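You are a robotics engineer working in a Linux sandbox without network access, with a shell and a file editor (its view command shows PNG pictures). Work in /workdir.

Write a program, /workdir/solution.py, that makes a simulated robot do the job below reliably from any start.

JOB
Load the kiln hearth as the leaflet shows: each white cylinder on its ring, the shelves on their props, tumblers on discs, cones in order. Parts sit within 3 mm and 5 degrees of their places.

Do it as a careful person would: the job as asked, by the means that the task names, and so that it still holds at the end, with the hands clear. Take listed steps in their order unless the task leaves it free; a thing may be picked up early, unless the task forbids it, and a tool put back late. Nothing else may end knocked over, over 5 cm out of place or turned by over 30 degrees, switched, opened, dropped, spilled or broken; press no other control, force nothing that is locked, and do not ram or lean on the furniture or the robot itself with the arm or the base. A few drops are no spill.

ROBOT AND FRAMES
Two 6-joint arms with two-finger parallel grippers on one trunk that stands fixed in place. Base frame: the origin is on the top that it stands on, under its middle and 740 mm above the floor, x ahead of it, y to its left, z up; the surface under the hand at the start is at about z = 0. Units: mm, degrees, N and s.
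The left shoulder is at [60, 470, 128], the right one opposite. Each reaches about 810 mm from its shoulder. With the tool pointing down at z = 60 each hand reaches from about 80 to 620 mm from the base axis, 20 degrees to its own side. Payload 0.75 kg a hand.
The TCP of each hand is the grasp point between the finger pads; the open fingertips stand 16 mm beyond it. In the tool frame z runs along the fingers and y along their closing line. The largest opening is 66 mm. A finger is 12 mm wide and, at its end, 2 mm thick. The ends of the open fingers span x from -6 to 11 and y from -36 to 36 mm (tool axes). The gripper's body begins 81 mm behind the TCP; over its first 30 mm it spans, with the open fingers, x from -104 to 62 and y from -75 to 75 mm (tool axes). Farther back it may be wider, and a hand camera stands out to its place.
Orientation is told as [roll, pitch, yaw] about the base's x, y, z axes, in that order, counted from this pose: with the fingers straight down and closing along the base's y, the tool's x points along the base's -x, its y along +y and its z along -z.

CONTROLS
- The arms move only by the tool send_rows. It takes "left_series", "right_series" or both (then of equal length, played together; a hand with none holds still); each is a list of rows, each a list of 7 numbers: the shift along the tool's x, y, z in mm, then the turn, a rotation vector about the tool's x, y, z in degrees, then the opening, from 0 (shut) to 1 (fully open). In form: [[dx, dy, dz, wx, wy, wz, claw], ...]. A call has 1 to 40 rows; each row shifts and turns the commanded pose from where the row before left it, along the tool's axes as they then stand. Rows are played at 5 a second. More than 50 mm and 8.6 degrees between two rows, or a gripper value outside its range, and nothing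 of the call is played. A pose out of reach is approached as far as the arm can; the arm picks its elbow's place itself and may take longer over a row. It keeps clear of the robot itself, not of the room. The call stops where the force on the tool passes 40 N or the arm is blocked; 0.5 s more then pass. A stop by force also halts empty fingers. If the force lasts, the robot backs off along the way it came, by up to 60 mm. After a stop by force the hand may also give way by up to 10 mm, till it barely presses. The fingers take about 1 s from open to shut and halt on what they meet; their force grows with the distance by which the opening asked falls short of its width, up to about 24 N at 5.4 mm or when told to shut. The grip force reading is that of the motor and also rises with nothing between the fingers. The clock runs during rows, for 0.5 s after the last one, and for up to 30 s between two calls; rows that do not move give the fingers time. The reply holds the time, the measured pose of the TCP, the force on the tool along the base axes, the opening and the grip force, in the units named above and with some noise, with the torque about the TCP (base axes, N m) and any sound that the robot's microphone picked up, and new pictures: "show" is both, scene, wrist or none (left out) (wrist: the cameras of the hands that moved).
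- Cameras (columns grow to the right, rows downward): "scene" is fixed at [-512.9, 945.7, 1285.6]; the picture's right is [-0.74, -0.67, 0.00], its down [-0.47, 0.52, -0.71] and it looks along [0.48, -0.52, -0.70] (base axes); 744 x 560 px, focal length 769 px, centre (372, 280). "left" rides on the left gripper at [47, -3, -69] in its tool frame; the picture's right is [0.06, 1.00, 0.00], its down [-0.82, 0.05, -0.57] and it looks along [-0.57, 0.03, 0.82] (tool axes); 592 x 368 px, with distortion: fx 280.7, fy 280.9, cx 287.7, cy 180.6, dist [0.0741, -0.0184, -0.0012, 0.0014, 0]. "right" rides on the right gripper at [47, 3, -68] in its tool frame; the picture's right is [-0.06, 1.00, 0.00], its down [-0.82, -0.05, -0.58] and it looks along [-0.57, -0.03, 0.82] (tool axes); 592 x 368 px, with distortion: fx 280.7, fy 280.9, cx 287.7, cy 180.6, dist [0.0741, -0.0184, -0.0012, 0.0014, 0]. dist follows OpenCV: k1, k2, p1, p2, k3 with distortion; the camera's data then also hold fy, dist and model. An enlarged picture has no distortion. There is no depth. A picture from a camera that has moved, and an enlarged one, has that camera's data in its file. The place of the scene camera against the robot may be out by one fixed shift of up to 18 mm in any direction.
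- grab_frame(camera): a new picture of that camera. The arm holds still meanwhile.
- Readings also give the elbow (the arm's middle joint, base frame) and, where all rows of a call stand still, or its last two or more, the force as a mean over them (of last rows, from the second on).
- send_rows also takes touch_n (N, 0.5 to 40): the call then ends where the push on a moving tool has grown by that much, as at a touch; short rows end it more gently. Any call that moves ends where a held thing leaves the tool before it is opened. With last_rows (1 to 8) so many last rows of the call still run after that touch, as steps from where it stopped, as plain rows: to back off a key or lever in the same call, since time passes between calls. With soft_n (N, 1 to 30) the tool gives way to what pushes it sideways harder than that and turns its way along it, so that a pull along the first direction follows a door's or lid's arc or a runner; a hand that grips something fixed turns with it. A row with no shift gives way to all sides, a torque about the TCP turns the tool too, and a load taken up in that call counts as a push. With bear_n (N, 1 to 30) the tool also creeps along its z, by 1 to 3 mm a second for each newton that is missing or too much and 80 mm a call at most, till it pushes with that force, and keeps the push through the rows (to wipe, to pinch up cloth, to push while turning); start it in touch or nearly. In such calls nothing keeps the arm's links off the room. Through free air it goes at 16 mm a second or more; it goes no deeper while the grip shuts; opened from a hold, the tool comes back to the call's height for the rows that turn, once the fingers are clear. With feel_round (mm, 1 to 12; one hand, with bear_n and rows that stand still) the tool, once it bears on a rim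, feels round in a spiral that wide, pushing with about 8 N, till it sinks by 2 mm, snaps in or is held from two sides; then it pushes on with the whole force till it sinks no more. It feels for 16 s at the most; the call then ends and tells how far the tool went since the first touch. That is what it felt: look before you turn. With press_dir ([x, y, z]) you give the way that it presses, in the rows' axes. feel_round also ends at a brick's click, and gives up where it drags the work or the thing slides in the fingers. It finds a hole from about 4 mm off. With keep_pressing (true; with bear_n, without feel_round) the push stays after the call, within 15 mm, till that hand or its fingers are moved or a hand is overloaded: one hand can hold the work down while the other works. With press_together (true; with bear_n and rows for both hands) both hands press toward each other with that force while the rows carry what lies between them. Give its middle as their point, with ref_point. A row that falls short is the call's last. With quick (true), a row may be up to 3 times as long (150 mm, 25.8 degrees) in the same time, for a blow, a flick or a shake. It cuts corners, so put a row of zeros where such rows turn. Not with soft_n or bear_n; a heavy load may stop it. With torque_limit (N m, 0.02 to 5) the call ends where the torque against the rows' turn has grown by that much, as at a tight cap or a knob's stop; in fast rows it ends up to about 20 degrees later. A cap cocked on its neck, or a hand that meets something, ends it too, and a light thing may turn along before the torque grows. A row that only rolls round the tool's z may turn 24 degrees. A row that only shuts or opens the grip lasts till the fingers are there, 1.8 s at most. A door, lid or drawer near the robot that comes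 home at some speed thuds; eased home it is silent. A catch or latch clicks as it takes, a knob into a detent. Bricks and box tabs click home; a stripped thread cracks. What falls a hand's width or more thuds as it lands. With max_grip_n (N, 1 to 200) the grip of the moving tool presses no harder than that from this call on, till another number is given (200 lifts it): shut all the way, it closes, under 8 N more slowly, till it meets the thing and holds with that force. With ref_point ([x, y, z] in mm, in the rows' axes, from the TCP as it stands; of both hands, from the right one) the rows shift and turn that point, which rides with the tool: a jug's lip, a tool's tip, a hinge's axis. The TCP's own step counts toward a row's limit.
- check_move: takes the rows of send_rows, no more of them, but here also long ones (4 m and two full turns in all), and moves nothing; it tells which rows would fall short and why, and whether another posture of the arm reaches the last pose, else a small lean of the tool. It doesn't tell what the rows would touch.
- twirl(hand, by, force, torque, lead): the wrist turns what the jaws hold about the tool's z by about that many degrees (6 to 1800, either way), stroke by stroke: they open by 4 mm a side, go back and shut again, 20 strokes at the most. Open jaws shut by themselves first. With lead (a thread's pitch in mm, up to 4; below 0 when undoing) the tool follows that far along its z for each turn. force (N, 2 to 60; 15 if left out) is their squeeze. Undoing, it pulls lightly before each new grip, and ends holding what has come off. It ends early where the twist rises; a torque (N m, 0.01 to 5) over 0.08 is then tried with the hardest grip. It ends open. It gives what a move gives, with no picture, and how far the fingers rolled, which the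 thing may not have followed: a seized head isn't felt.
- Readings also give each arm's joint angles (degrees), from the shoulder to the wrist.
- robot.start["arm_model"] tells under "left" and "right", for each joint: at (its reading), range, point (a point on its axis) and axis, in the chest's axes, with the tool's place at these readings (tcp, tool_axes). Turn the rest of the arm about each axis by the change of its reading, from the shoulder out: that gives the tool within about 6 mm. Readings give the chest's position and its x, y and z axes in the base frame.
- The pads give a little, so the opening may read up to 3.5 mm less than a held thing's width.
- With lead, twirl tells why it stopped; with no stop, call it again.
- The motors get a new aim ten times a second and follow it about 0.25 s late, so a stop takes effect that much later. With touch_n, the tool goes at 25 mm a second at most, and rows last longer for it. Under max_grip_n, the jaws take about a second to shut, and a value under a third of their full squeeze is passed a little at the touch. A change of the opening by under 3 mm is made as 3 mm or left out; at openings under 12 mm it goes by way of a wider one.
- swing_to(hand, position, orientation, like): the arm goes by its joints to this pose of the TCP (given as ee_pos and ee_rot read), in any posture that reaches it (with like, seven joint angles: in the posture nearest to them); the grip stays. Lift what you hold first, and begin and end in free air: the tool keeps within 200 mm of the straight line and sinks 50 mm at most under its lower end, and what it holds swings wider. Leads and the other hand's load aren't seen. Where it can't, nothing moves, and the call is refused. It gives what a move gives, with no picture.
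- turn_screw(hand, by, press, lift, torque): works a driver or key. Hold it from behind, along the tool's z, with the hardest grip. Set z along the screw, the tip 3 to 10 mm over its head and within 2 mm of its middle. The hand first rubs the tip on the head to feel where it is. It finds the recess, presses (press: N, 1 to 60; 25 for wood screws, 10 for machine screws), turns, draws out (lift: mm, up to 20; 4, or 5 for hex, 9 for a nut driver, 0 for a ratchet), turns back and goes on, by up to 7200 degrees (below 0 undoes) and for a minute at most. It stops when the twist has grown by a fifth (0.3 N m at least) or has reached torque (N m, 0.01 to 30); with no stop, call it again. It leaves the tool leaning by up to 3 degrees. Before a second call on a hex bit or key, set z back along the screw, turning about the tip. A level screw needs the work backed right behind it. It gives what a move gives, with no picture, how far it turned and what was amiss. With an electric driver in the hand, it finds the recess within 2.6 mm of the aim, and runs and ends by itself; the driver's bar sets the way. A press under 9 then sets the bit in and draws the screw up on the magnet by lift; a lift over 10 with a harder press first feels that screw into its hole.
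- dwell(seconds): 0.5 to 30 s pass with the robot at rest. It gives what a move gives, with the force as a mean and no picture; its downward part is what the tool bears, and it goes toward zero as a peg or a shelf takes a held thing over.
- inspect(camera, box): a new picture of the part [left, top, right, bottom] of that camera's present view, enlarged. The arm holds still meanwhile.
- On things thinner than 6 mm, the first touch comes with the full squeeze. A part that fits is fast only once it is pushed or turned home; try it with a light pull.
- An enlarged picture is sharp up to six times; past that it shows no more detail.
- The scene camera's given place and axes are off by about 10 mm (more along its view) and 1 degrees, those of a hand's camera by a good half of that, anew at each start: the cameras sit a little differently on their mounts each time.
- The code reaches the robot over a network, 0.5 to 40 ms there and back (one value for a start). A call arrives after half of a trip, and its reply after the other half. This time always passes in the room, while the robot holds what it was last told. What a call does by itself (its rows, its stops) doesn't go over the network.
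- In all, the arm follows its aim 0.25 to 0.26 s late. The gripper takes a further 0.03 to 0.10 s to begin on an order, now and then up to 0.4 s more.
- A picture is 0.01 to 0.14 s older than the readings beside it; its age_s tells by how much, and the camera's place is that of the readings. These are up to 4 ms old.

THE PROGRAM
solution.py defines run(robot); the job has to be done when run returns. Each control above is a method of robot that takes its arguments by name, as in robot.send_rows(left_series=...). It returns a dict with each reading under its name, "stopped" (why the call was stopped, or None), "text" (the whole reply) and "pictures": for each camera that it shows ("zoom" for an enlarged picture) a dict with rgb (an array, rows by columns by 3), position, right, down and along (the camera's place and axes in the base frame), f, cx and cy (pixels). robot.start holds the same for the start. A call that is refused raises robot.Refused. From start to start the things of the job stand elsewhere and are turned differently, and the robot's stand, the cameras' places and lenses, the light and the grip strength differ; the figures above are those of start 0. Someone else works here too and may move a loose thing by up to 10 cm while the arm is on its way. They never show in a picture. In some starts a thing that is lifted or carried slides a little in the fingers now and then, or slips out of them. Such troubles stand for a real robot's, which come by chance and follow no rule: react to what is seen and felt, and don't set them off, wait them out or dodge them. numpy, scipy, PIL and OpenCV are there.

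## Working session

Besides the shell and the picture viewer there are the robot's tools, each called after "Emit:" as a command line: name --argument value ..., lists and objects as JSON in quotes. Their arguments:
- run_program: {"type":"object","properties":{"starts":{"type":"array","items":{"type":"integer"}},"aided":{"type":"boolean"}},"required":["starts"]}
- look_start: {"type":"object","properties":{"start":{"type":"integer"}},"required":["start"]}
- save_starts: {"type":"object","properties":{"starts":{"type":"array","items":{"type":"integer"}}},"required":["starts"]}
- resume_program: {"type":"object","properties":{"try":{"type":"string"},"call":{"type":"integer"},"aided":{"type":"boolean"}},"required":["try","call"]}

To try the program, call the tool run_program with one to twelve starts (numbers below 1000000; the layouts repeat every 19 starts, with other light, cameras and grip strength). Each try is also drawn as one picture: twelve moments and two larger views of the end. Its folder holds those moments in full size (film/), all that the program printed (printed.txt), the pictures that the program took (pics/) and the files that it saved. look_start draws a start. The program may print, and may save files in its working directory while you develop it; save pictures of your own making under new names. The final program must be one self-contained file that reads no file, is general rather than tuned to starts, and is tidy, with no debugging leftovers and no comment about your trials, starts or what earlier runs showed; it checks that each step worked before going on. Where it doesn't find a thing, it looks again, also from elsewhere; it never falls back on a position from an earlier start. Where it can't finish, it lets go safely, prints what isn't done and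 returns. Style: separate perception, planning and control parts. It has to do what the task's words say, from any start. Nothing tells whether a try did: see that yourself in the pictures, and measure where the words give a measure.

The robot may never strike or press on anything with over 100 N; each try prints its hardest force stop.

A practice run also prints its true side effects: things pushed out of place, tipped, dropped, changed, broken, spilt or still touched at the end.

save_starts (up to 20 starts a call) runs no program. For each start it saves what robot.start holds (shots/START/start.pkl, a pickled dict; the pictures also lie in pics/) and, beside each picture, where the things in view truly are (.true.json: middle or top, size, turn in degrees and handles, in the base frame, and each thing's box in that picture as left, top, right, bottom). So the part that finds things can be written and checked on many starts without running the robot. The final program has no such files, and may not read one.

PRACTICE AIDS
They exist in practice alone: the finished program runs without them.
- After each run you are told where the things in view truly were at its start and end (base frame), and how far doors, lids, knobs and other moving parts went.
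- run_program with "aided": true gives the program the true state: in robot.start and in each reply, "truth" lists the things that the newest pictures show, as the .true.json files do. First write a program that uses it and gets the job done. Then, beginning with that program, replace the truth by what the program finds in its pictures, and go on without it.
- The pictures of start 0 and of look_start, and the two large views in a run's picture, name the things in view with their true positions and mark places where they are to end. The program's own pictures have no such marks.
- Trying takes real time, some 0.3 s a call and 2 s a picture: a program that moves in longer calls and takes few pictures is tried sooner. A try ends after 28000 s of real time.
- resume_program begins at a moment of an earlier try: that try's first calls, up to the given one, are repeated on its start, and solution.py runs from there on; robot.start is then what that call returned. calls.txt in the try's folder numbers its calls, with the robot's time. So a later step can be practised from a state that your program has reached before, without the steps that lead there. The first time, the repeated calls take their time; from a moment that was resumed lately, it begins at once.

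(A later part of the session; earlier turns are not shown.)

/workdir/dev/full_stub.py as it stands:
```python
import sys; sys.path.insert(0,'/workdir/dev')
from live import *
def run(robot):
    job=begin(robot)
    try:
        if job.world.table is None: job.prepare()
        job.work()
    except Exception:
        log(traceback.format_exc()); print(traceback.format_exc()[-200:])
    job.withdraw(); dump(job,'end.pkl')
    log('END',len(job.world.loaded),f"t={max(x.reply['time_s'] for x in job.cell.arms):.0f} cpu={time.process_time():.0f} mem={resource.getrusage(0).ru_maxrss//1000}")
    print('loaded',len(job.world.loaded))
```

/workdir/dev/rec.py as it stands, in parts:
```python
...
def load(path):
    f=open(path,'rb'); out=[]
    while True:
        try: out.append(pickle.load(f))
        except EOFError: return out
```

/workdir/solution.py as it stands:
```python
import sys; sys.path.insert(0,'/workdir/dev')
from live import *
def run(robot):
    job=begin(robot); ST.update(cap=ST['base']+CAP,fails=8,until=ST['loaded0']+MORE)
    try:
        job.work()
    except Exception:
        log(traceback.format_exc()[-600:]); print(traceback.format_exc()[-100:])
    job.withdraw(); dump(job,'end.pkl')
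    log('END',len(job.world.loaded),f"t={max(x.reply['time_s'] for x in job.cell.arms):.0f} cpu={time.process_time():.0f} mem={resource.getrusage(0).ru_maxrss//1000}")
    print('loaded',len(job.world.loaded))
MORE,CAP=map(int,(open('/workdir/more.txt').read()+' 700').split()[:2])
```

```bash
cd /workdir && rm -rf src_ctx19 && cp -r src src_ctx19 && cp dev/full_stub.py solution.py && du -sh runs && df -h /workdir | tail -1
```

```text
19G	runs
/dev/vda        252G   24G   58G  30% /
```

Emit:
run_program --starts '[410,411,412,413,415,416,417,418,405,406,407,408]'

```text
start 410: the program ran to its end; ended at 1182 s after 1049 calls; force stops 0; side effects: none; picture: runs/065_start410/film.png
truly, at the start (base frame, mm): kiln hearth middle [345.0, -85.0, 23.0], turned -92.0 degrees; shelf prop middle [249.0, 106.0, 47.0], turned -128.0 degrees; shelf prop middle [291.0, 279.0, 47.0], turned -81.0 degrees; shelf prop middle [165.0, 296.0, 38.0], turned -163.0 degrees; shelf prop middle [241.0, 189.0, 47.0], turned 28.0 degrees; narrow porcelain cylinder middle [201.0, -290.0, 39.0], turned -112.0 degrees; medium porcelain cylinder middle [500.0, -426.0, 32.0], turned -171.0 degrees; wide porcelain cylinder middle [443.0, -282.0, 33.0], turned -91.0 degrees; kiln shelf middle [462.0, 225.0, 22.0], turned -90.0 degrees; firing disc middle [283.0, -276.0, 13.0], turned -91.0 degrees; dipped tumbler middle [360.0, -278.0, 35.0], turned -91.0 degrees; kiln shelf middle [372.0, 225.0, 22.0], turned -90.0 degrees; firing disc middle [389.0, -495.0, 13.0], turned -174.0 degrees; dipped tumbler middle [358.0, -363.0, 35.0], turned -91.0 degrees; cone plaque middle [319.0, -451.0, 16.0], turned 106.0 degrees; witness cone middle [242.0, -356.0, 39.0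], turned -97.0 degrees
truly, at the end (base frame, mm): kiln hearth middle [345.0, -85.0, 23.0], turned -92.0 degrees; shelf prop middle [400.0, -180.0, 79.0], turned 88.0 degrees; shelf prop middle [406.0, 8.0, 79.0], turned 88.0 degrees; shelf prop middle [320.0, 11.0, 79.0], turned 88.0 degrees; shelf prop middle [314.0, -177.0, 79.0], turned -92.0 degrees; narrow porcelain cylinder middle [317.0, -45.0, 76.0], turned 168.0 degrees; medium porcelain cylinder middle [316.0, -118.0, 73.0], turned -126.0 degrees; wide porcelain cylinder middle [402.0, -86.0, 70.0], turned -77.0 degrees; kiln shelf middle [403.0, -88.0, 121.0], turned -92.0 degrees; firing disc middle [401.0, -142.0, 130.0], turned -41.0 degrees; dipped tumbler middle [405.0, -33.0, 160.0], turned 147.0 degrees; kiln shelf middle [318.0, -84.0, 121.0], turned 88.0 degrees; firing disc middle [405.0, -32.0, 130.0], turned 18.0 degrees; dipped tumbler middle [401.0, -142.0, 160.0], turned -15.0 degrees; cone plaque middle [318.0, -45.0, 133.0], turned -92.0 degrees; witness cone middle [319.0, -14.0, 161.0], turned 148.0 degrees
loaded 18

start 411: the program ran to its end; ended at 1301 s after 1147 calls; force stops 0; side effects: none; picture: runs/065_start411/film.png
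truly, at the start (base frame, mm): kiln hearth middle [341.0, 12.0, 23.0], turned -91.0 degrees; shelf prop middle [263.0, 452.0, 47.0], turned -45.0 degrees; shelf prop middle [281.0, 296.0, 47.0], turned 73.0 degrees; shelf prop middle [165.0, 154.0, 38.0], turned 52.0 degrees; shelf prop middle [161.0, 369.0, 38.0], turned -140.0 degrees; narrow porcelain cylinder middle [405.0, -358.0, 39.0], turned -171.0 degrees; medium porcelain cylinder middle [443.0, -238.0, 36.0], turned 168.0 degrees; wide porcelain cylinder middle [562.0, -410.0, 24.0], turned 110.0 degrees; kiln shelf middle [462.0, 325.0, 22.0], turned -90.0 degrees; firing disc middle [524.0, -260.0, 9.0], turned -96.0 degrees; dipped tumbler middle [196.0, -249.0, 30.0], turned 104.0 degrees; kiln shelf middle [372.0, 325.0, 22.0], turned -90.0 degrees; firing disc middle [283.0, -189.0, 13.0], turned -9.0 degrees; dipped tumbler middle [382.0, -262.0, 35.0], turned -90.0 degrees; cone plaque middle [92.0, -244.0, 7.0], turned -83.0 degrees; witness cone middle [170.0, -175.0, 2.0], turned 103.0 degrees
truly, at the end (base frame, mm): kiln hearth middle [341.0, 12.0, 23.0], turned -91.0 degrees; shelf prop middle [397.0, -84.0, 79.0], turned 89.0 degrees; shelf prop middle [310.0, -81.0, 79.0], turned 89.0 degrees; shelf prop middle [316.0, 106.0, 79.0], turned 89.0 degrees; shelf prop middle [401.0, 104.0, 79.0], turned 89.0 degrees; narrow porcelain cylinder middle [313.0, 51.0, 76.0], turned -171.0 degrees; medium porcelain cylinder middle [311.0, -21.0, 73.0], turned 120.0 degrees; wide porcelain cylinder middle [399.0, 11.0, 70.0], turned 153.0 degrees; kiln shelf middle [313.0, 13.0, 121.0], turned -91.0 degrees; firing disc middle [398.0, -44.0, 130.0], turned -68.0 degrees; dipped tumbler middle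 [399.0, 66.0, 160.0], turned -33.0 degrees; kiln shelf middle [400.0, 11.0, 121.0], turned -91.0 degrees; firing disc middle [400.0, 65.0, 130.0], turned -88.0 degrees; dipped tumbler middle [397.0, -44.0, 160.0], turned -8.0 degrees; cone plaque middle [314.0, 52.0, 133.0], turned -91.0 degrees; witness cone middle [318.0, 86.0, 161.0], turned -91.0 degrees
loaded 18

start 412: the program ran to its end; ended at 1513 s after 1156 calls; force stops 0; side effects: none; picture: runs/065_start412/film.png
truly, at the start (base frame, mm): kiln hearth middle [357.0, -67.0, 23.0], turned -84.0 degrees; shelf prop middle [309.0, 335.0, 47.0], turned -15.0 degrees; shelf prop middle [163.0, 355.0, 38.0], turned 111.0 degrees; shelf prop middle [178.0, 176.0, 38.0], turned -135.0 degrees; shelf prop middle [300.0, 207.0, 47.0], turned -30.0 degrees; narrow porcelain cylinder middle [298.0, -469.0, 39.0], turned 37.0 degrees; medium porcelain cylinder middle [283.0, -568.0, 27.0], turned -97.0 degrees; wide porcelain cylinder middle [601.0, -494.0, 24.0], turned -56.0 degrees; kiln shelf middle [462.0, 225.0, 22.0], turned -90.0 degrees; firing disc middle [315.0, -338.0, 13.0], turned 82.0 degrees; dipped tumbler middle [626.0, -351.0, 26.0], turned -3.0 degrees; kiln shelf middle [372.0, 225.0, 22.0], turned -90.0 degrees; firing disc middle [502.0, -583.0, 4.0], turned -155.0 degrees; dipped tumbler middle [382.0, -362.0, 35.0], turned -90.0 degrees; cone plaque middle [200.0, -306.0, 13.0], turned -65.0 degrees; witness cone middle [84.0, -278.0, 30.0], turned -49.0 degrees
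truly, at the end (base frame, mm): kiln hearth middle [357.0, -67.0, 23.0], turned -84.0 degrees; shelf prop middle [405.0, 33.0, 79.0], turned 96.0 degrees; shelf prop middle [319.0, 24.0, 79.0], turned -84.0 degrees; shelf prop middle [341.0, -162.0, 79.0], turned -84.0 degrees; shelf prop middle [426.0, -154.0, 79.0], turned -83.0 degrees; narrow porcelain cylinder middle [325.0, -31.0, 76.0], turned -42.0 degrees; medium porcelain cylinder middle [333.0, -105.0, 73.0], turned -29.0 degrees; wide porcelain cylinder middle [415.0, -60.0, 70.0], turned -2.0 degrees; kiln shelf middle [415.0, -59.0, 121.0], turned -84.0 degrees; firing disc middle [409.0, -4.0, 130.0], turned 177.0 degrees; dipped tumbler middle [410.0, -5.0, 160.0], turned 33.0 degrees; kiln shelf middle [330.0, -70.0, 121.0], turned -83.0 degrees; firing disc middle [422.0, -113.0, 130.0], turned -74.0 degrees; dipped tumbler middle [422.0, -114.0, 160.0], turned -113.0 degrees; cone plaque middle [325.0, -30.0, 133.0], turned -83.0 degrees; witness cone middle [320.0, 0.0, 161.0], turned 157.0 degrees
loaded 18

start 413: the program ran to its end; ended at 1087 s after 934 calls; force stops 0; side effects: none; picture: runs/065_start413/film.png
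truly, at the start (base frame, mm): kiln hearth middle [354.0, 37.0, 23.0], turned -90.0 degrees; shelf prop middle [200.0, 269.0, 44.0], turned 117.0 degrees; shelf prop middle [183.0, 375.0, 38.0], turned -77.0 degrees; shelf prop middle [290.0, 351.0, 47.0], turned 174.0 degrees; narrow porcelain cylinder middle [499.0, -442.0, 30.0], turned -65.0 degrees; medium porcelain cylinder middle [465.0, -350.0, 36.0], turned -90.0 degrees; wide porcelain cylinder middle [314.0, -266.0, 33.0], turned -77.0 degrees; kiln shelf middle [462.0, 325.0, 22.0], turned -90.0 degrees; firing disc middle [463.0, -274.0, 13.0], turned 86.0 degrees; dipped tumbler middle [382.0, -177.0, 35.0], turned -90.0 degrees; kiln shelf middle [372.0, 325.0, 22.0], turned -90.0 degrees; firing disc middle [369.0, -421.0, 4.0], turned 74.0 degrees; dipped tumbler middle [382.0, -262.0, 35.0], turned -90.0 degrees; cone plaque middle [185.0, -328.0, 12.0], turned 114.0 degrees; witness cone middle [88.0, -187.0, 30.0], turned 152.0 degrees; witness cone middle [410.0, -329.0, 39.0], turned 115.0 degrees
truly, at the end (base frame, mm): kiln hearth middle [354.0, 37.0, 23.0], turned -90.0 degrees; shelf prop middle [326.0, 130.0, 79.0], turned 90.0 degrees; shelf prop middle [325.0, -57.0, 79.0], turned 90.0 degrees; shelf prop middle [412.0, 130.0, 79.0], turned -90.0 degrees; shelf prop middle [411.0, -57.0, 79.0], turned -90.0 degrees; narrow porcelain cylinder middle [327.0, 78.0, 76.0], turned -22.0 degrees; medium porcelain cylinder middle [326.0, 3.0, 73.0], turned -101.0 degrees; wide porcelain cylinder middle [411.0, 36.0, 70.0], turned 167.0 degrees; kiln shelf middle [326.0, 36.0, 121.0], turned -90.0 degrees; firing disc middle [412.0, -18.0, 130.0], turned 38.0 degrees; dipped tumbler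 middle [411.0, 92.0, 160.0], turned -179.0 degrees; kiln shelf middle [412.0, 35.0, 121.0], turned -90.0 degrees; firing disc middle [412.0, 91.0, 130.0], turned 39.0 degrees; dipped tumbler middle [412.0, -18.0, 160.0], turned -150.0 degrees; cone plaque middle [327.0, 76.0, 133.0], turned -90.0 degrees; witness cone middle [325.0, 113.0, 161.0], turned 29.0 degrees
loaded 18

start 415: the program ran to its end; ended at 1299 s after 1067 calls; force stops 0; side effects: none; picture: runs/065_start415/film.png
truly, at the start (base frame, mm): kiln hearth middle [356.0, 36.0, 23.0], turned -87.0 degrees; shelf prop middle [293.0, 250.0, 47.0], turned -142.0 degrees; shelf prop middle [161.0, 336.0, 38.0], turned 56.0 degrees; shelf prop middle [205.0, 129.0, 38.0], turned 17.0 degrees; shelf prop middle [251.0, 340.0, 47.0], turned 52.0 degrees; narrow porcelain cylinder middle [503.0, -350.0, 39.0], turned -57.0 degrees; medium porcelain cylinder middle [434.0, -411.0, 32.0], turned -85.0 degrees; wide porcelain cylinder middle [490.0, -256.0, 33.0], turned 48.0 degrees; kiln shelf middle [462.0, 325.0, 22.0], turned -90.0 degrees; firing disc middle [94.0, -190.0, 4.0], turned 135.0 degrees; dipped tumbler middle [337.0, -194.0, 35.0], turned -7.0 degrees; kiln shelf middle [372.0, 325.0, 22.0], turned -90.0 degrees; firing disc middle [309.0, -464.0, 4.0], turned 116.0 degrees; dipped tumbler middle [382.0, -262.0, 35.0], turned -90.0 degrees; cone plaque middle [254.0, -215.0, 16.0], turned 86.0 degrees; witness cone middle [191.0, -466.0, 30.0], turned -169.0 degrees
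truly, at the end (base frame, mm): kiln hearth middle [356.0, 36.0, 23.0], turned -87.0 degrees; shelf prop middle [410.0, 132.0, 79.0], turned -87.0 degrees; shelf prop middle [324.0, 128.0, 79.0], turned 93.0 degrees; shelf prop middle [419.0, -55.0, 79.0], turned -87.0 degrees; shelf prop middle [333.0, -59.0, 79.0], turned 93.0 degrees; narrow porcelain cylinder middle [327.0, 75.0, 76.0], turned -21.0 degrees; medium porcelain cylinder middle [330.0, 2.0, 73.0], turned 103.0 degrees; wide porcelain cylinder middle [414.0, 39.0, 70.0], turned 66.0 degrees; kiln shelf middle [329.0, 34.0, 121.0], turned -87.0 degrees; firing disc middle [416.0, -16.0, 130.0], turned 73.0 degrees; dipped tumbler middle [413.0, 93.0, 160.0], turned 6.0 degrees; kiln shelf middle [414.0, 40.0, 121.0], turned -87.0 degrees; firing disc middle [412.0, 94.0, 130.0], turned -58.0 degrees; dipped tumbler middle [417.0, -17.0, 160.0], turned -15.0 degrees; cone plaque middle [327.0, 74.0, 133.0], turned -87.0 degrees; witness cone middle [324.0, 111.0, 161.0], turned 34.0 degrees
loaded 18

start 416: the program ran to its end; ended at 1603 s after 1303 calls; force stops 0; side effects: none; picture: runs/065_start416/film.png
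truly, at the start (base frame, mm): kiln hearth middle [367.0, -66.0, 23.0], turned -93.0 degrees; shelf prop middle [291.0, 233.0, 47.0], turned 117.0 degrees; shelf prop middle [300.0, 156.0, 47.0], turned 27.0 degrees; shelf prop middle [155.0, 307.0, 38.0], turned 151.0 degrees; shelf prop middle [163.0, 69.0, 38.0], turned -32.0 degrees; narrow porcelain cylinder middle [447.0, -560.0, 30.0], turned -48.0 degrees; medium porcelain cylinder middle [220.0, -557.0, 27.0], turned 178.0 degrees; wide porcelain cylinder middle [114.0, -281.0, 24.0], turned 116.0 degrees; kiln shelf middle [462.0, 225.0, 22.0], turned -90.0 degrees; firing disc middle [567.0, -470.0, 4.0], turned 78.0 degrees; dipped tumbler middle [192.0, -389.0, 30.0], turned 172.0 degrees; kiln shelf middle [372.0, 225.0, 22.0], turned -90.0 degrees; firing disc middle [440.0, -272.0, 13.0], turned -155.0 degrees; dipped tumbler middle [382.0, -362.0, 35.0], turned -90.0 degrees; cone plaque middle [268.0, -266.0, 16.0], turned 116.0 degrees; witness cone middle [586.0, -333.0, 30.0], turned -45.0 degrees
truly, at the end (base frame, mm): kiln hearth middle [367.0, -66.0, 23.0], turned -93.0 degrees; shelf prop middle [430.0, 25.0, 79.0], turned -94.0 degrees; shelf prop middle [420.0, -163.0, 79.0], turned -93.0 degrees; shelf prop middle [334.0, -158.0, 79.0], turned 87.0 degrees; shelf prop middle [344.0, 30.0, 79.0], turned -93.0 degrees; narrow porcelain cylinder middle [342.0, -24.0, 76.0], turned 72.0 degrees; medium porcelain cylinder middle [338.0, -99.0, 73.0], turned 127.0 degrees; wide porcelain cylinder middle [426.0, -69.0, 70.0], turned 38.0 degrees; kiln shelf middle [427.0, -71.0, 121.0], turned -93.0 degrees; firing disc middle [423.0, -125.0, 130.0], turned 128.0 degrees; dipped tumbler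 middle [428.0, -15.0, 160.0], turned 69.0 degrees; kiln shelf middle [340.0, -64.0, 121.0], turned -93.0 degrees; firing disc middle [429.0, -16.0, 130.0], turned -171.0 degrees; dipped tumbler middle [424.0, -125.0, 160.0], turned -94.0 degrees; cone plaque middle [342.0, -25.0, 133.0], turned -93.0 degrees; witness cone middle [346.0, 10.0, 161.0], turned -93.0 degrees
loaded 18

start 417: the program ran to its end; ended at 1240 s after 1029 calls; force stops 0; side effects: none; picture: runs/065_start417/film.png
truly, at the start (base frame, mm): kiln hearth middle [361.0, 38.0, 23.0], turned -88.0 degrees; shelf prop middle [288.0, 403.0, 47.0], turned 37.0 degrees; shelf prop middle [239.0, 539.0, 38.0], turned -16.0 degrees; shelf prop middle [278.0, 210.0, 47.0], turned 117.0 degrees; shelf prop middle [171.0, 288.0, 38.0], turned -133.0 degrees; narrow porcelain cylinder middle [178.0, -205.0, 30.0], turned -2.0 degrees; medium porcelain cylinder middle [254.0, -141.0, 36.0], turned -117.0 degrees; wide porcelain cylinder middle [469.0, -156.0, 33.0], turned -18.0 degrees; kiln shelf middle [462.0, 325.0, 22.0], turned -90.0 degrees; firing disc middle [75.0, -253.0, 4.0], turned -136.0 degrees; dipped tumbler middle [464.0, -259.0, 35.0], turned 118.0 degrees; kiln shelf middle [372.0, 325.0, 22.0], turned -90.0 degrees; firing disc middle [263.0, -415.0, 9.0], turned -165.0 degrees; dipped tumbler middle [382.0, -262.0, 35.0], turned -90.0 degrees; cone plaque middle [360.0, -478.0, 7.0], turned 118.0 degrees; witness cone middle [273.0, -349.0, 39.0], turned -33.0 degrees
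truly, at the end (base frame, mm): kiln hearth middle [361.0, 38.0, 23.0], turned -88.0 degrees; shelf prop middle [424.0, -54.0, 79.0], turned -88.0 degrees; shelf prop middle [329.0, 132.0, 79.0], turned -88.0 degrees; shelf prop middle [338.0, -57.0, 79.0], turned -88.0 degrees; shelf prop middle [416.0, 134.0, 79.0], turned 92.0 degrees; narrow porcelain cylinder middle [331.0, 77.0, 76.0], turned -53.0 degrees; medium porcelain cylinder middle [335.0, 4.0, 73.0], turned -170.0 degrees; wide porcelain cylinder middle [420.0, 41.0, 70.0], turned -16.0 degrees; kiln shelf middle [334.0, 38.0, 121.0], turned -87.0 degrees; firing disc middle [417.0, 95.0, 130.0], turned 104.0 degrees; dipped tumbler middle [417.0, 96.0, 160.0], turned 122.0 degrees; kiln shelf middle [420.0, 40.0, 121.0], turned -88.0 degrees; firing disc middle [422.0, -15.0, 130.0], turned 12.0 degrees; dipped tumbler middle [423.0, -14.0, 160.0], turned -118.0 degrees; cone plaque middle [332.0, 77.0, 133.0], turned -88.0 degrees; witness cone middle [333.0, 111.0, 161.0], turned -88.0 degrees
loaded 18

start 418: the program ran to its end; ended at 1485 s after 1131 calls; force stops 0; side effects: none; picture: runs/065_start418/film.png
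truly, at the start (base frame, mm): kiln hearth middle [354.0, 47.0, 23.0], turned -89.0 degrees; shelf prop middle [250.0, 415.0, 22.0], turned -114.0 degrees; shelf prop middle [215.0, 125.0, 38.0], turned -172.0 degrees; shelf prop middle [298.0, 231.0, 47.0], turned -95.0 degrees; shelf prop middle [273.0, 323.0, 22.0], turned 153.0 degrees; narrow porcelain cylinder middle [415.0, -370.0, 39.0], turned 114.0 degrees; medium porcelain cylinder middle [199.0, -461.0, 27.0], turned 112.0 degrees; wide porcelain cylinder middle [465.0, -180.0, 33.0], turned -90.0 degrees; kiln shelf middle [462.0, 325.0, 22.0], turned -90.0 degrees; firing disc middle [307.0, -148.0, 13.0], turned -86.0 degrees; dipped tumbler middle [503.0, -371.0, 35.0], turned -103.0 degrees; kiln shelf middle [372.0, 325.0, 22.0], turned -90.0 degrees; firing disc middle [380.0, -141.0, 13.0], turned -106.0 degrees; dipped tumbler middle [382.0, -262.0, 35.0], turned -90.0 degrees; cone plaque middle [148.0, -322.0, 7.0], turned 53.0 degrees; witness cone middle [95.0, -178.0, 30.0], turned -40.0 degrees
truly, at the end (base frame, mm): kiln hearth middle [354.0, 47.0, 23.0], turned -89.0 degrees; shelf prop middle [324.0, 141.0, 79.0], turned -89.0 degrees; shelf prop middle [328.0, -47.0, 79.0], turned -89.0 degrees; shelf prop middle [415.0, -46.0, 79.0], turned -89.0 degrees; shelf prop middle [411.0, 142.0, 79.0], turned 91.0 degrees; narrow porcelain cylinder middle [327.0, 87.0, 76.0], turned 120.0 degrees; medium porcelain cylinder middle [326.0, 13.0, 73.0], turned 9.0 degrees; wide porcelain cylinder middle [413.0, 49.0, 70.0], turned -101.0 degrees; kiln shelf middle [413.0, 48.0, 121.0], turned -89.0 degrees; firing disc middle [411.0, 103.0, 130.0], turned -30.0 degrees; dipped tumbler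 middle [413.0, 103.0, 160.0], turned -119.0 degrees; kiln shelf middle [326.0, 47.0, 121.0], turned -89.0 degrees; firing disc middle [414.0, -6.0, 130.0], turned -129.0 degrees; dipped tumbler middle [414.0, -6.0, 160.0], turned -119.0 degrees; cone plaque middle [325.0, 87.0, 133.0], turned -89.0 degrees; witness cone middle [327.0, 120.0, 161.0], turned -88.0 degrees
loaded 18

start 405: the program ran to its end; ended at 1236 s after 1004 calls; force stops 0; side effects: none; picture: runs/065_start405/film.png
truly, at the start (base frame, mm): kiln hearth middle [354.0, 44.0, 23.0], turned -87.0 degrees; shelf prop middle [220.0, 424.0, 47.0], turned -172.0 degrees; shelf prop middle [160.0, 278.0, 38.0], turned 140.0 degrees; shelf prop middle [177.0, 163.0, 38.0], turned -87.0 degrees; shelf prop middle [670.0, 405.0, 38.0], turned 99.0 degrees; narrow porcelain cylinder middle [634.0, -299.0, 30.0], turned 93.0 degrees; medium porcelain cylinder middle [290.0, -350.0, 36.0], turned -3.0 degrees; wide porcelain cylinder middle [368.0, -363.0, 33.0], turned -122.0 degrees; kiln shelf middle [462.0, 325.0, 22.0], turned -90.0 degrees; firing disc middle [288.0, -196.0, 13.0], turned -90.0 degrees; dipped tumbler middle [459.0, -318.0, 35.0], turned -92.0 degrees; kiln shelf middle [372.0, 325.0, 22.0], turned -90.0 degrees; firing disc middle [429.0, -150.0, 13.0], turned -43.0 degrees; dipped tumbler middle [382.0, -262.0, 35.0], turned -90.0 degrees; cone plaque middle [500.0, -482.0, 7.0], turned -28.0 degrees; witness cone middle [103.0, -167.0, 30.0], turned 152.0 degrees
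truly, at the end (base frame, mm): kiln hearth middle [354.0, 44.0, 23.0], turned -87.0 degrees; shelf prop middle [418.0, -47.0, 79.0], turned -87.0 degrees; shelf prop middle [332.0, -52.0, 79.0], turned -86.0 degrees; shelf prop middle [406.0, 142.0, 79.0], turned 93.0 degrees; shelf prop middle [320.0, 137.0, 79.0], turned -87.0 degrees; narrow porcelain cylinder middle [323.0, 82.0, 76.0], turned 144.0 degrees; medium porcelain cylinder middle [327.0, 8.0, 73.0], turned -74.0 degrees; wide porcelain cylinder middle [412.0, 47.0, 70.0], turned -176.0 degrees; kiln shelf middle [326.0, 44.0, 121.0], turned -86.0 degrees; firing disc middle [409.0, 102.0, 130.0], turned -91.0 degrees; dipped tumbler middle [408.0, 103.0, 160.0], turned -129.0 degrees; kiln shelf middle [412.0, 48.0, 121.0], turned -87.0 degrees; firing disc middle [415.0, -7.0, 130.0], turned -48.0 degrees; dipped tumbler middle [414.0, -7.0, 160.0], turned -142.0 degrees; cone plaque middle [324.0, 82.0, 133.0], turned -86.0 degrees; witness cone middle [321.0, 118.0, 161.0], turned 32.0 degrees
loaded 18

start 406: the program ran to its end; ended at 1172 s after 1013 calls; force stops 0; side effects: none; picture: runs/065_start406/film.png
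truly, at the start (base frame, mm): kiln hearth middle [355.0, -70.0, 23.0], turned -90.0 degrees; shelf prop middle [250.0, 106.0, 47.0], turned -59.0 degrees; shelf prop middle [136.0, 301.0, 38.0], turned -54.0 degrees; shelf prop middle [198.0, 40.0, 38.0], turned -113.0 degrees; shelf prop middle [166.0, 202.0, 38.0], turned 55.0 degrees; narrow porcelain cylinder middle [479.0, -431.0, 39.0], turned -69.0 degrees; medium porcelain cylinder middle [372.0, -298.0, 36.0], turned 89.0 degrees; wide porcelain cylinder middle [451.0, -316.0, 33.0], turned -160.0 degrees; kiln shelf middle [462.0, 225.0, 22.0], turned -90.0 degrees; firing disc middle [305.0, -277.0, 13.0], turned -90.0 degrees; dipped tumbler middle [386.0, -578.0, 26.0], turned -178.0 degrees; kiln shelf middle [372.0, 225.0, 22.0], turned -90.0 degrees; firing disc middle [306.0, -499.0, 12.0], turned -76.0 degrees; dipped tumbler middle [382.0, -362.0, 35.0], turned -90.0 degrees; cone plaque middle [242.0, -287.0, 16.0], turned -90.0 degrees; witness cone middle [101.0, -260.0, 30.0], turned -148.0 degrees
truly, at the end (base frame, mm): kiln hearth middle [355.0, -70.0, 23.0], turned -90.0 degrees; shelf prop middle [326.0, -164.0, 79.0], turned -90.0 degrees; shelf prop middle [413.0, 24.0, 79.0], turned 90.0 degrees; shelf prop middle [414.0, -163.0, 79.0], turned 90.0 degrees; shelf prop middle [327.0, 23.0, 79.0], turned -90.0 degrees; narrow porcelain cylinder middle [328.0, -29.0, 76.0], turned -81.0 degrees; medium porcelain cylinder middle [328.0, -103.0, 73.0], turned 106.0 degrees; wide porcelain cylinder middle [413.0, -70.0, 70.0], turned 179.0 degrees; kiln shelf middle [414.0, -69.0, 121.0], turned -90.0 degrees; firing disc middle [412.0, -125.0, 130.0], turned -164.0 degrees; dipped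 tumbler middle [412.0, -14.0, 160.0], turned -3.0 degrees; kiln shelf middle [327.0, -71.0, 121.0], turned -90.0 degrees; firing disc middle [413.0, -15.0, 130.0], turned 120.0 degrees; dipped tumbler middle [413.0, -125.0, 160.0], turned -15.0 degrees; cone plaque middle [326.0, -31.0, 133.0], turned -90.0 degrees; witness cone middle [325.0, 2.0, 161.0], turned 150.0 degrees
loaded 18

start 407: the program ran to its end; ended at 1207 s after 1010 calls; force stops 0; side effects: none; picture: runs/065_start407/film.png
truly, at the start (base frame, mm): kiln hearth middle [340.0, 35.0, 23.0], turned -83.0 degrees; shelf prop middle [241.0, 437.0, 47.0], turned -30.0 degrees; shelf prop middle [174.0, 187.0, 38.0], turned -178.0 degrees; shelf prop middle [646.0, 315.0, 38.0], turned -113.0 degrees; shelf prop middle [265.0, 302.0, 47.0], turned 127.0 degrees; narrow porcelain cylinder middle [350.0, -451.0, 30.0], turned -74.0 degrees; medium porcelain cylinder middle [574.0, -344.0, 27.0], turned 8.0 degrees; wide porcelain cylinder middle [450.0, -230.0, 33.0], turned 83.0 degrees; kiln shelf middle [462.0, 325.0, 22.0], turned -90.0 degrees; firing disc middle [600.0, -263.0, 4.0], turned 39.0 degrees; dipped tumbler middle [413.0, -152.0, 35.0], turned 58.0 degrees; kiln shelf middle [372.0, 325.0, 22.0], turned -90.0 degrees; firing disc middle [287.0, -343.0, 13.0], turned -56.0 degrees; dipped tumbler middle [382.0, -262.0, 35.0], turned -90.0 degrees; cone plaque middle [227.0, -508.0, 7.0], turned -95.0 degrees; witness cone middle [227.0, -207.0, 39.0], turned 91.0 degrees
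truly, at the end (base frame, mm): kiln hearth middle [340.0, 35.0, 23.0], turned -83.0 degrees; shelf prop middle [409.0, -51.0, 79.0], turned 97.0 degrees; shelf prop middle [386.0, 135.0, 79.0], turned 97.0 degrees; shelf prop middle [302.0, 125.0, 79.0], turned 97.0 degrees; shelf prop middle [324.0, -61.0, 79.0], turned -83.0 degrees; narrow porcelain cylinder middle [308.0, 71.0, 76.0], turned -112.0 degrees; medium porcelain cylinder middle [317.0, -3.0, 73.0], turned 39.0 degrees; wide porcelain cylinder middle [398.0, 42.0, 70.0], turned -108.0 degrees; kiln shelf middle [313.0, 31.0, 121.0], turned 97.0 degrees; firing disc middle [405.0, -13.0, 130.0], turned 66.0 degrees; dipped tumbler middle [391.0, 97.0, 160.0], turned 4.0 degrees; kiln shelf middle [399.0, 42.0, 121.0], turned -83.0 degrees; firing disc middle [391.0, 97.0, 130.0], turned -139.0 degrees; dipped tumbler middle [406.0, -13.0, 160.0], turned -144.0 degrees; cone plaque middle [307.0, 71.0, 133.0], turned -83.0 degrees; witness cone middle [302.0, 107.0, 161.0], turned 36.0 degrees
loaded 18

start 408: the program ran to its end; ended at 1242 s after 1037 calls; force stops 0; side effects: none; picture: runs/065_start408/film.png
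truly, at the start (base frame, mm): kiln hearth middle [338.0, -56.0, 23.0], turned -93.0 degrees; shelf prop middle [169.0, 61.0, 38.0], turned -34.0 degrees; shelf prop middle [157.0, 323.0, 38.0], turned 31.0 degrees; shelf prop middle [272.0, 137.0, 47.0], turned -69.0 degrees; shelf prop middle [296.0, 266.0, 47.0], turned -155.0 degrees; narrow porcelain cylinder middle [447.0, -311.0, 39.0], turned -59.0 degrees; medium porcelain cylinder middle [301.0, -288.0, 36.0], turned 24.0 degrees; wide porcelain cylinder middle [370.0, -521.0, 29.0], turned 91.0 degrees; kiln shelf middle [462.0, 225.0, 22.0], turned -90.0 degrees; firing disc middle [113.0, -300.0, 4.0], turned -39.0 degrees; dipped tumbler middle [563.0, -334.0, 26.0], turned -41.0 degrees; kiln shelf middle [372.0, 225.0, 22.0], turned -90.0 degrees; firing disc middle [305.0, -362.0, 13.0], turned -90.0 degrees; dipped tumbler middle [382.0, -362.0, 35.0], turned -90.0 degrees; cone plaque middle [250.0, -579.0, 7.0], turned 156.0 degrees; witness cone middle [459.0, -461.0, 39.0], turned 24.0 degrees
truly, at the end (base frame, mm): kiln hearth middle [338.0, -56.0, 23.0], turned -93.0 degrees; shelf prop middle [391.0, -153.0, 79.0], turned -93.0 degrees; shelf prop middle [314.0, 40.0, 79.0], turned -93.0 degrees; shelf prop middle [400.0, 35.0, 79.0], turned 87.0 degrees; shelf prop middle [305.0, -149.0, 79.0], turned -93.0 degrees; narrow porcelain cylinder middle [312.0, -15.0, 76.0], turned -78.0 degrees; medium porcelain cylinder middle [308.0, -89.0, 73.0], turned 53.0 degrees; wide porcelain cylinder middle [396.0, -59.0, 70.0], turned -164.0 degrees; kiln shelf middle [395.0, -58.0, 121.0], turned -93.0 degrees; firing disc middle [393.0, -114.0, 130.0], turned -172.0 degrees; dipped tumbler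 middle [398.0, -3.0, 160.0], turned -1.0 degrees; kiln shelf middle [310.0, -55.0, 121.0], turned -93.0 degrees; firing disc middle [399.0, -5.0, 130.0], turned 58.0 degrees; dipped tumbler middle [392.0, -114.0, 160.0], turned -107.0 degrees; cone plaque middle [312.0, -16.0, 133.0], turned -93.0 degrees; witness cone middle [313.0, 21.0, 161.0], turned 27.0 degrees
loaded 18
```

```bash
cd /workdir; ls runs/065_start416 runs/065_start416/film; N=1500 python dev/sum.py 065 | cut -c1-1300; grep "shelf" runs/065_start416/log.txt | grep -v near | cut -c1-150
```

```text
runs/065_start416:
calls.pkl
calls.txt
ck
end.pkl
film
film.png
fm
log.txt
pics
printed.txt
snap
solution.py
trace.pkl

runs/065_start416/film:
00_0s.png
01_47s.png
02_116s.png
03_165s.png
04_265s.png
05_376s.png
06_582s.png
07_808s.png
08_997s.png
09_1168s.png
10_1440s.png
11_1603s.png
065_start405 |134 ncyli R30=0.9/0.0 |171 wcyli R30=0.6/0.0 |207 mcyli R10=0.8/0.0 |255 rrprop L30=1.1/0.7 |303 frprop L20=0.6/0.2 |345 rlprop L10=0.8/0.1 |379 flprop L30=0.6/0.3 |432 rshel L15=0.6/0.1 |469 fshel L5=1.7/0.2 |517 ldisc R40 .=1.1/0.0 |592 rdisc R20=0.5/0.0 |628 gtumb R50=0.9/0.0 |664 btumb R30=1.1/0.0 |704 plaq R30=1.7/0.1 |747 tile R40=1.1/0.6 |807 ycone R40=0.3/1.3 |850 pcone R40=0.3/0.6 |892 pcone R30=0.5/0.8 <961 FAULT plaque 0.78> |961 plaq L0 =1.9/0.1 <1004 END 18 t=1236 cpu=209 mem=277> 

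065_start406 |132 ncyli R10=0.8/0.0 |179 wcyli R10=0.2/0.0 |222 mcyli R0=0.8/0.0 |262 rrprop R20=0.9/0.0 |302 frprop R30=0.6/0.1 |339 rlprop L20=0.3/0.1 |391 flprop L10=0.8/0.2 |437 rshel L40=0.7/0.2 |474 fshel L25=0.5/0.2 |520 ldisc R5=0.3/0.0 |568 rdisc R10=0.4/0.0 |603 gtumb R30=1.3/0.0 |642 btumb R10=0.5/0.0 |680 plaq R10=2.1/0.2 |718 plaq R10=1.8/0.5 |755 tile R0=1.3/0.1 <818 FAULT green tumbler 0.83> |818 gtumb R30=1.6/0.0 |875 ycone R20=0.2/0.8 |918 pcone R10=0.5/0.1 |957 pcone R20=0.5/0.0 <1013 END 18 t=1172 cpu=214 mem=273> 

065_start407 |132 ncyli R20 <138 narrow cylinder is not where it should be> |154 ncyli R20=0.4/0.0 |193 wcyli R30=0.4/0.0 |227 mcyli R10=0.5/0.0 |269 rrprop L30=0.6/0.0 |309 frprop L20=0.6/0.0 |348 rlprop L10=0.3/0.0 |383 flprop L30=0.6/0.3 |435 rshel L15=0.9/0.1 |473 fshel L0=1.1/0.1 |524 ldisc R40=1.2/0.0 |562 rdisc R20=0.8/0.0 |604 gtumb R50=0.3/0.0 |644 btumb R30=1.8/0.0 |684 plaq R12s-7 c19 relay . |712 plaq R30=1.2/0.5 |757 tile R10=1.3/0.2 |812 ycone R40=0.2/0.7 |854 pcone R30=0.3/0.4 |901 pcone R20=0.6/0.9 <970 FAULT plaque 0.85> |970 plaq L10 =1.1/0.0 <1010 END 18 t=1207 cpu=209 mem=272> 

065_start408 |135 ncyli R10=0.6/0.0 |173 wcyli R0=0.7/0.0 |212 mcyli R0=0.7/0.0 |252 rrprop R20 . . .=0.3/0.1 |398 frprop L40=1.3/0.3 |440 rlprop L10=0.6/0.1 |481 flprop L0=0.6/0.1 |533 rshel L35=0.5/0.0 |571 fshel L20=0.8/0.1 |621 ldisc R20=1.1/0.0 |662 rdisc R10=1.1/0.0 |705 gtumb R30=0.9/0.0 |744 btumb R10=1.2/0.0 |786 plaq R10=1.7/0.2 |834 tile R0=1.6/0.6 |890 ycone R20=0.3/0.4 |937 pcone R10=0.3/0.1 |983 pcone R10=0.1/0.1 <1037 END 18 t=1242 cpu=205 mem=281> 

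065_start410 |226 ncyli R10=1.1/0.0 |275 wcyli R10=0.6/0.0 |311 mcyli R14=0.4/0.0 |350 rrprop R50=0.8/0.3 |393 frprop L10 relay . |421 frprop R30=0.7/0.3 |461 rlprop L20=0.9/0.4 |503 flprop L10=0.9/0.1 |554 rshel L40=0.7/0.1 |592 fshel L25=0.8/0.1 |642 ldisc R20=1.0/0.0 |686 rdisc R10=0.8/0.0 |724 gtumb R20=1.0/0.0 |764 btumb R10=0.6/0.0 |805 plaq R10=1.2/0.1 |848 tile R0=0.6/0.1 |902 ycone R20=0.3/0.1 |949 pcone R10=0.3/0.4 |991 pcone R10=0.4/0.2 <1049 END 18 t=1182 cpu=222 mem=295> 

065_start411 |226 ncyli R20=1.3/0.0 |264 wcyli R20=0.7/0.0 |303 mcyli R10=0.6/0.0 |337 rrprop L40=0.8/0.1 |377 frprop L30=0.6/0.2 |416 rlprop L20=0.9/0.0 |462 flprop L10=0.8/0.1 |512 rshel L20=0.4/0.4 |561 fshel L10=0.5/0.5 |609 ldisc R30=0.8/0.0 |656 rdisc R1=0.9/0.0 |695 gtumb R24=1.0/0.0 |742 btumb R20=1.4/0.0 |783 plaq R20 c22=1.3/0.0 |826 tile R10=1.1/0.1 |875 ycone R11 c38 relay . |904 ycone R43 c18=0.3/0.5 |955 pcone R30 . .=0.5/0.3 |1038 pcone R20=0.3/0.9 <1110 FAULT plaque 0.98> |1110 plaq R20 =1.5/0.0 <1147 END 18 t=1301 cpu=383 mem=306> 

065_start412 |132 ncyli R10=0.8/0.0 |170 wcyli R10=0.3/0.0 |212 mcyli R0=1.3/0.0 |249 rrprop L10 relay . |280 rrprop R30=0.7/0.4 |324 frprop L10 relay . |355 frprop R30=1.0/0.0 |402 rlprop L20=0.3/0.6 |453 flprop L10=0.4/0.4 |509 rshel L35=1.1/0.0 |552 fshel L25=0.6/0.2 |616 ldisc R20=1.0/0.0 |659 rdisc R10 <667 disc is not where it should be> |683 rdisc R10=0.7/0.0 |731 gtumb R30=1.6/0.0 |772 btumb R10=1.3/0.0 |811 plaq R6=2.5/0.2 |855 plaq R10=2.0/0.2 |894 tile R0=1.0/0.2 |946 ycone R20=0.4/0.8 |990 pcone R10=0.2/0.6 |1037 pcone R10=0.8/3.2 <1108 FAULT plaque 1.07> |1108 plaq L20 =1.2/0.2 <1156 END 18 t=1513 cpu=225 mem=275> 

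065_start413 |132 ncyli R20=0.9/0.0 |171 wcyli R20=1.2/0.0 |211 mcyli R10=0.7/0.0 |246 rrprop L30=0.3/0.2 |283 frprop L20 .=0.9/0.2 |342 rlprop L10=0.7/0.0 |383 flprop L8=0.6/0.1 |430 rshel L15=1.3/0.2 |467 fshel L5=0.3/0.1 |514 ldisc R40=1.2/0.0 |554 rdisc R20=1.1/0.0 |599 gtumb R40=0.8/0.0 |635 btumb R20=0.5/0.0 |672 plaq R14 c12 relay . |700 plaq R30=1.8/0.0 |735 tile R10=0.5/0.4 |787 ycone R40=0.3/0.2 |830 pcone R30=0.2/0.7 |876 pcone R30=0.5/0.0 <934 END 18 t=1087 cpu=202 mem=274> 

065_start415 |136 ncyli R30=1.1/0.0 |174 wcyli R30=0.9/0.0 |214 mcyli R3=1.1/0.0 |251 rrprop R30=0.5/0.0 |289 frprop L20=0.7/0.1 |336 rlprop L10 <349 left arm stopped: held thing left tool> |381 rlprop L10=0.6/0.0 |420 flprop L20=0.2/0.2 |468 rshel L15=1.5/0.3 |507 fshel L5=0.6/0.1 |558 ldisc R40=0.9/0.0 |601 rdisc R20=1.3/0.0 |648 gtumb R50=1.4/0.0 |691 btumb R30=1.1/0.0 |732 plaq R30=5.5/0.3 |768 plaq L10=2.2/0.2 |804 tile R10=0.9/0.1 |862 ycone R40=0.8/3.1 |908 pcone R40=0.4/1.4 |953 pcone R40=0.8/3.4 <1025 FAULT plaque 1.05> |1025 plaq L10 =1.7/0.2 <1067 END 18 t=1299 cpu=216 mem=268> 

065_start416 |133 ncyli R10=1.1/0.0 |167 wcyli R10=0.9/0.0 |206 mcyli R10=0.5/0.0 |242 rrprop R30 <260 right arm stopped: held thing left tool> |291 rrprop L0 relay . |320 rrprop R30=0.7/0.1 |361 frprop L10 relay . |390 frprop R30 <407 right arm stopped: held thing left tool> |439 frprop R30=0.4/0.2 |479 rlprop L20=0.9/0.3 |522 flprop L40 c24 relay . |551 flprop L10 <553 prop is not where it should be> |574 flprop L40=1.2/0.0 |626 rshel L40=1.4/0.1 |665 fshel L25 <679 left arm stopped: held thing left tool> |712 fshel L25=0.8/0.2 |762 ldisc R20=1.5/0.0 |807 rdisc R10=1.2/0.0 |848 gtumb R16=1.2/0.0 |888 btumb R10 <906 right arm stopped: held thing left tool> |922 btumb R10=1.6/0.0 |960 plaq R0=0.9/0.1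 |998 tile R10=0.9/0.3 |1048 ycone R20=0.4/0.9 |1095 pcone R20=0.2/0.6 |1142 pcone R0 c42 relay . |1168 pcone R43 c24 relay . |1193 pcone R10=0.3/0.1 <1260 FAULT plaque 0.78> |1260 plaq R20 =0.9/0.1 <1303 END 18 t=1603 cpu=265 mem=276> 

065_start417 |138 ncyli R30=1.5/0.0 |179 wcyli R30=0.7/0.0 |220 mcyli R10=0.5/0.0 |255 rrprop L30=1.0/0.4 |295 frprop L20=0.4/0.1 |330 rlprop L10=0.4/0.3 |365 flprop L17s-14 c44 <379 left arm stopped: held thing left tool> |401 flprop L12s-7 c18=1.3/0.1 |457 rshel L15=1.3/0.3 |492 fshel L5=0.6/0.2 |535 ldisc R40=1.2/0.0 |569 rdisc R12=2.1/0.0 |609 rdisc R30=2.4/0.0 |649 rdisc R30=1.4/0.0 |682 gtumb R50=2.6/0.0 |722 gtumb L20=1.1/0.0 |760 btumb R30=1.4/0.0 |796 plaq R30=1.1/0.1 |837 tile R10=1.7/0.3 |886 ycone R40=0.1/0.5 |930 pcone R40=0.3/1.2 |975 pcone R30=0.4/0.5 <1029 END 18 t=1240 cpu=205 mem=271> 

065_start418 |133 ncyli R30=1.0/0.0 |170 wcyli R30=0.6/0.0 |209 mcyli R20=1.1/0.0 |248 rrprop L30=0.9/0.1 |287 frprop L20=0.3/0.2 |330 rlprop L40=0.5/0.4 |373 flprop L0 c17 relay . |401 flprop L40=1.1/0.1 |451 rshel L15=0.8/0.1 |489 fshel L5 <502 left arm stopped: held thing left tool> |530 fshel L10=0.7/0.0 |583 ldisc R40=1.3/0.0 |624 rdisc R20=1.1/0.0 |665 gtumb R50=1.3/0.0 |708 btumb R30 <714 blue tumbler is not where it should be> |734 btumb R30=1.2/0.0 |774 plaq R30=2.6/0.2 |816 plaq L10=1.7/0.1 |856 tile R20=1.3/0.8 |910 ycone R40=0.6/2.4 |956 pcone R40=0.1/0.2 |1002 pcone R40=0.7/3.0 <1070 FAULT plaque 0.95> |1070 plaq L10 =2.6/0.2 |1093 plaq L10 =2.4/0.1 <1131 END 18 t=1485 cpu=243 mem=277> 

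[133]   found shelf [459.92 226.91  22.2 ] tilt 1 sup 0.75 col 0.77
[133]   found shelf [369.62 227.25  22.87] tilt 1 sup 0.79 col 0.78
[626] rear shelf: shelf at [459.65 227.43  22.  ] by left tilt 40 skew 0 cost 5.7 final True to [425.06 -67.36 121.  ]
[665] RESULT rear shelf 1.4 mm 0.1 deg
[665] front shelf: shelf at [370.77 227.35  22.  ] by left tilt 25 skew 0 cost 3.0 final True to [339.18 -62.81 121.  ]
[680] LOST the shelf slipped out
[700]   found shelf [318.84 234.01  20.  ] tilt 2 sup 0.88 col 0.78
[712]   check rear shelf 0.47 sup 0.83/493
[712] front shelf: shelf at [318.84 234.01  22.  ] by left tilt 25 skew 0 cost 4.3 final True to [339.18 -62.81 121.  ]
[750] RESULT front shelf 0.8 mm 0.2 deg
[762]   check rear shelf 0.54 sup 0.85/455
[762]   check front shelf 0.32 sup 0.80/329
[1048]   check rear shelf 0.47 sup 0.75/389
[1048]   check front shelf 0.34 sup 0.70/406
[1248]   check rear shelf 0.56 sup 0.72/361
[1248]   check front shelf 0.32 sup 0.69/362
[1303]   check rear shelf 0.42 sup 0.83/282
[1303]   check front shelf 0.31 sup 0.73/343
```

```bash
cd /workdir && cat dev/rec.py; ls dev | tr '\n' ' '; python - <<'EOF'
import json,glob
f=sorted(glob.glob('/workdir/shots/1000/**/*scene*.true.json',recursive=True))[0]
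print(open(f).read()[:900])
EOF
python - <<'EOF'
import pickle
c=pickle.load(open('/workdir/runs/065_start416/calls.pkl','rb')); print(type(c),len(c)); print(str(c[-1] if isinstance(c,list) else list(c.items())[:2])[:600])
EOF
```

```text
"""records every call (without pictures) to calls.pkl (streamed)"""
import pickle,time,numpy as np
def slim(r):
    return {**r,'text':'','pictures':{k:{a:b for a,b in p.items() if a!='rgb'} for k,p in r.get('pictures',{}).items()}}
class Rec:
    def __init__(s,robot,keep=True):
        s.r=robot; s.start=robot.start; s.Refused=robot.Refused; s.f=open('calls.pkl','wb'); s.n=0; s.truth=[]
        pickle.dump(('start',{},slim(robot.start)),s.f)
    def __getattr__(s,name):
        def call(**kw):
            s.n+=1
            try: r=getattr(s.r,name)(**kw)
            except s.Refused as e:
                pickle.dump((name,kw,'REFUSED '+str(e)),s.f); s.f.flush(); raise
            pickle.dump((name,kw,slim(r)),s.f); s.f.flush()
            if r.get('truth'): s.truth=(s.truth+[(s.n,r['truth'])])[-12:]
            return r
        return call
def load(path):
    f=open(path,'rb'); out=[]
    while True:
        try: out.append(pickle.load(f))
        except EOFError: return out
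__pycache__ build.py c1.py cal.pkl cams.py case_stub.py ck.py cov.py drop_stub.py ed.py ev.py ev.sh f1.py f2.py f3.py fmv.py full_stub.py g1.py g2.py g3.py g4.py g5.py g6.py getviews.py h1.py k1.py kin.py lg.sh lib.py live.py m1.py m2.py m3.py m4.py mem1.py mem2.py mem3.py memlib.py mk.py mont.pyc o1.py p1.py p2.py plaq.py plot.py q1.py q2.py q3.py q4.py q5.py q6.py q7.py r1.py r2.py r3.py rec.py reg.py reg.txt reg0.txt reg2.py regc.py replay.py s1.py s2.py show.py slips.py snapm.py st1.py sum.py t.py t1.py t2.py t2_.py t3.py t4.py t5.py t6.py t7.py t8.py t_maps.py tile.py tile2.py truth.py u1.py u10.py u11.py u12.py u2.py u3.py u4.py u5.py u6.py u7.py u8.py u9.py v1.py v2.py v3.py v4.py v5.py v6.py v7.py v8.py w1.py w2.py w3.py w4.py w5.py w6.py w7.py w8.py w9.py x_wedge.py x_wedge2.py y1.py y2.py y3.py y4.py y5.py y6.py y7.py y7.txt y7_new.out y7_old.out y8.py z1.py z2.py z3.py z4.py z5.py z6.py z7.py z8.py z9.py {"time_s": 0.0, "things": [{"name": "kiln hearth", "centre": [341.0, 12.0, 23.0], "size": [254.0, 210.0, 46.0], "yaw": -91.0, "tilt": 0, "foot_top_z": [0.0, 46.0], "box": [309, 234, 422, 321]}, {"name": "shelf prop", "centre": [263.0, 452.0, 47.0], "size": [26.0, 54.0, 75.0], "yaw": -45.0, "tilt": 0, "foot_top_z": [9.0, 84.0], "box": [290, 408, 321, 443]}, {"name": "shelf prop", "centre": [281.0, 296.0, 47.0], "size": [26.0, 54.0, 75.0], "yaw": 73.0, "tilt": 0, "foot_top_z": [9.0, 84.0], "box": [322, 348, 349, 388]}, {"name": "shelf prop", "centre": [165.0, 154.0, 38.0], "size": [26.0, 54.0, 75.0], "yaw": 52.0, "tilt": 0, "foot_top_z": [0.0, 75.0], "box": [404, 324, 422, 364]}, {"name": "shelf prop", "centre": [161.0, 369.0, 38.0], "size": [26.0, 54.0, 75.0], "yaw": -140.0, "tilt": 0, "foot_top_z": [0.0, 75.0], "box": [359, 396, 376, 438]}, {"name": "narrow porcelain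 cylinder", "centre":
<class 'tuple'> 3Traceback (most recent call last):
  File "<stdin>", line 2, in <module>
AttributeError: 'tuple' object has no attribute 'items'
```

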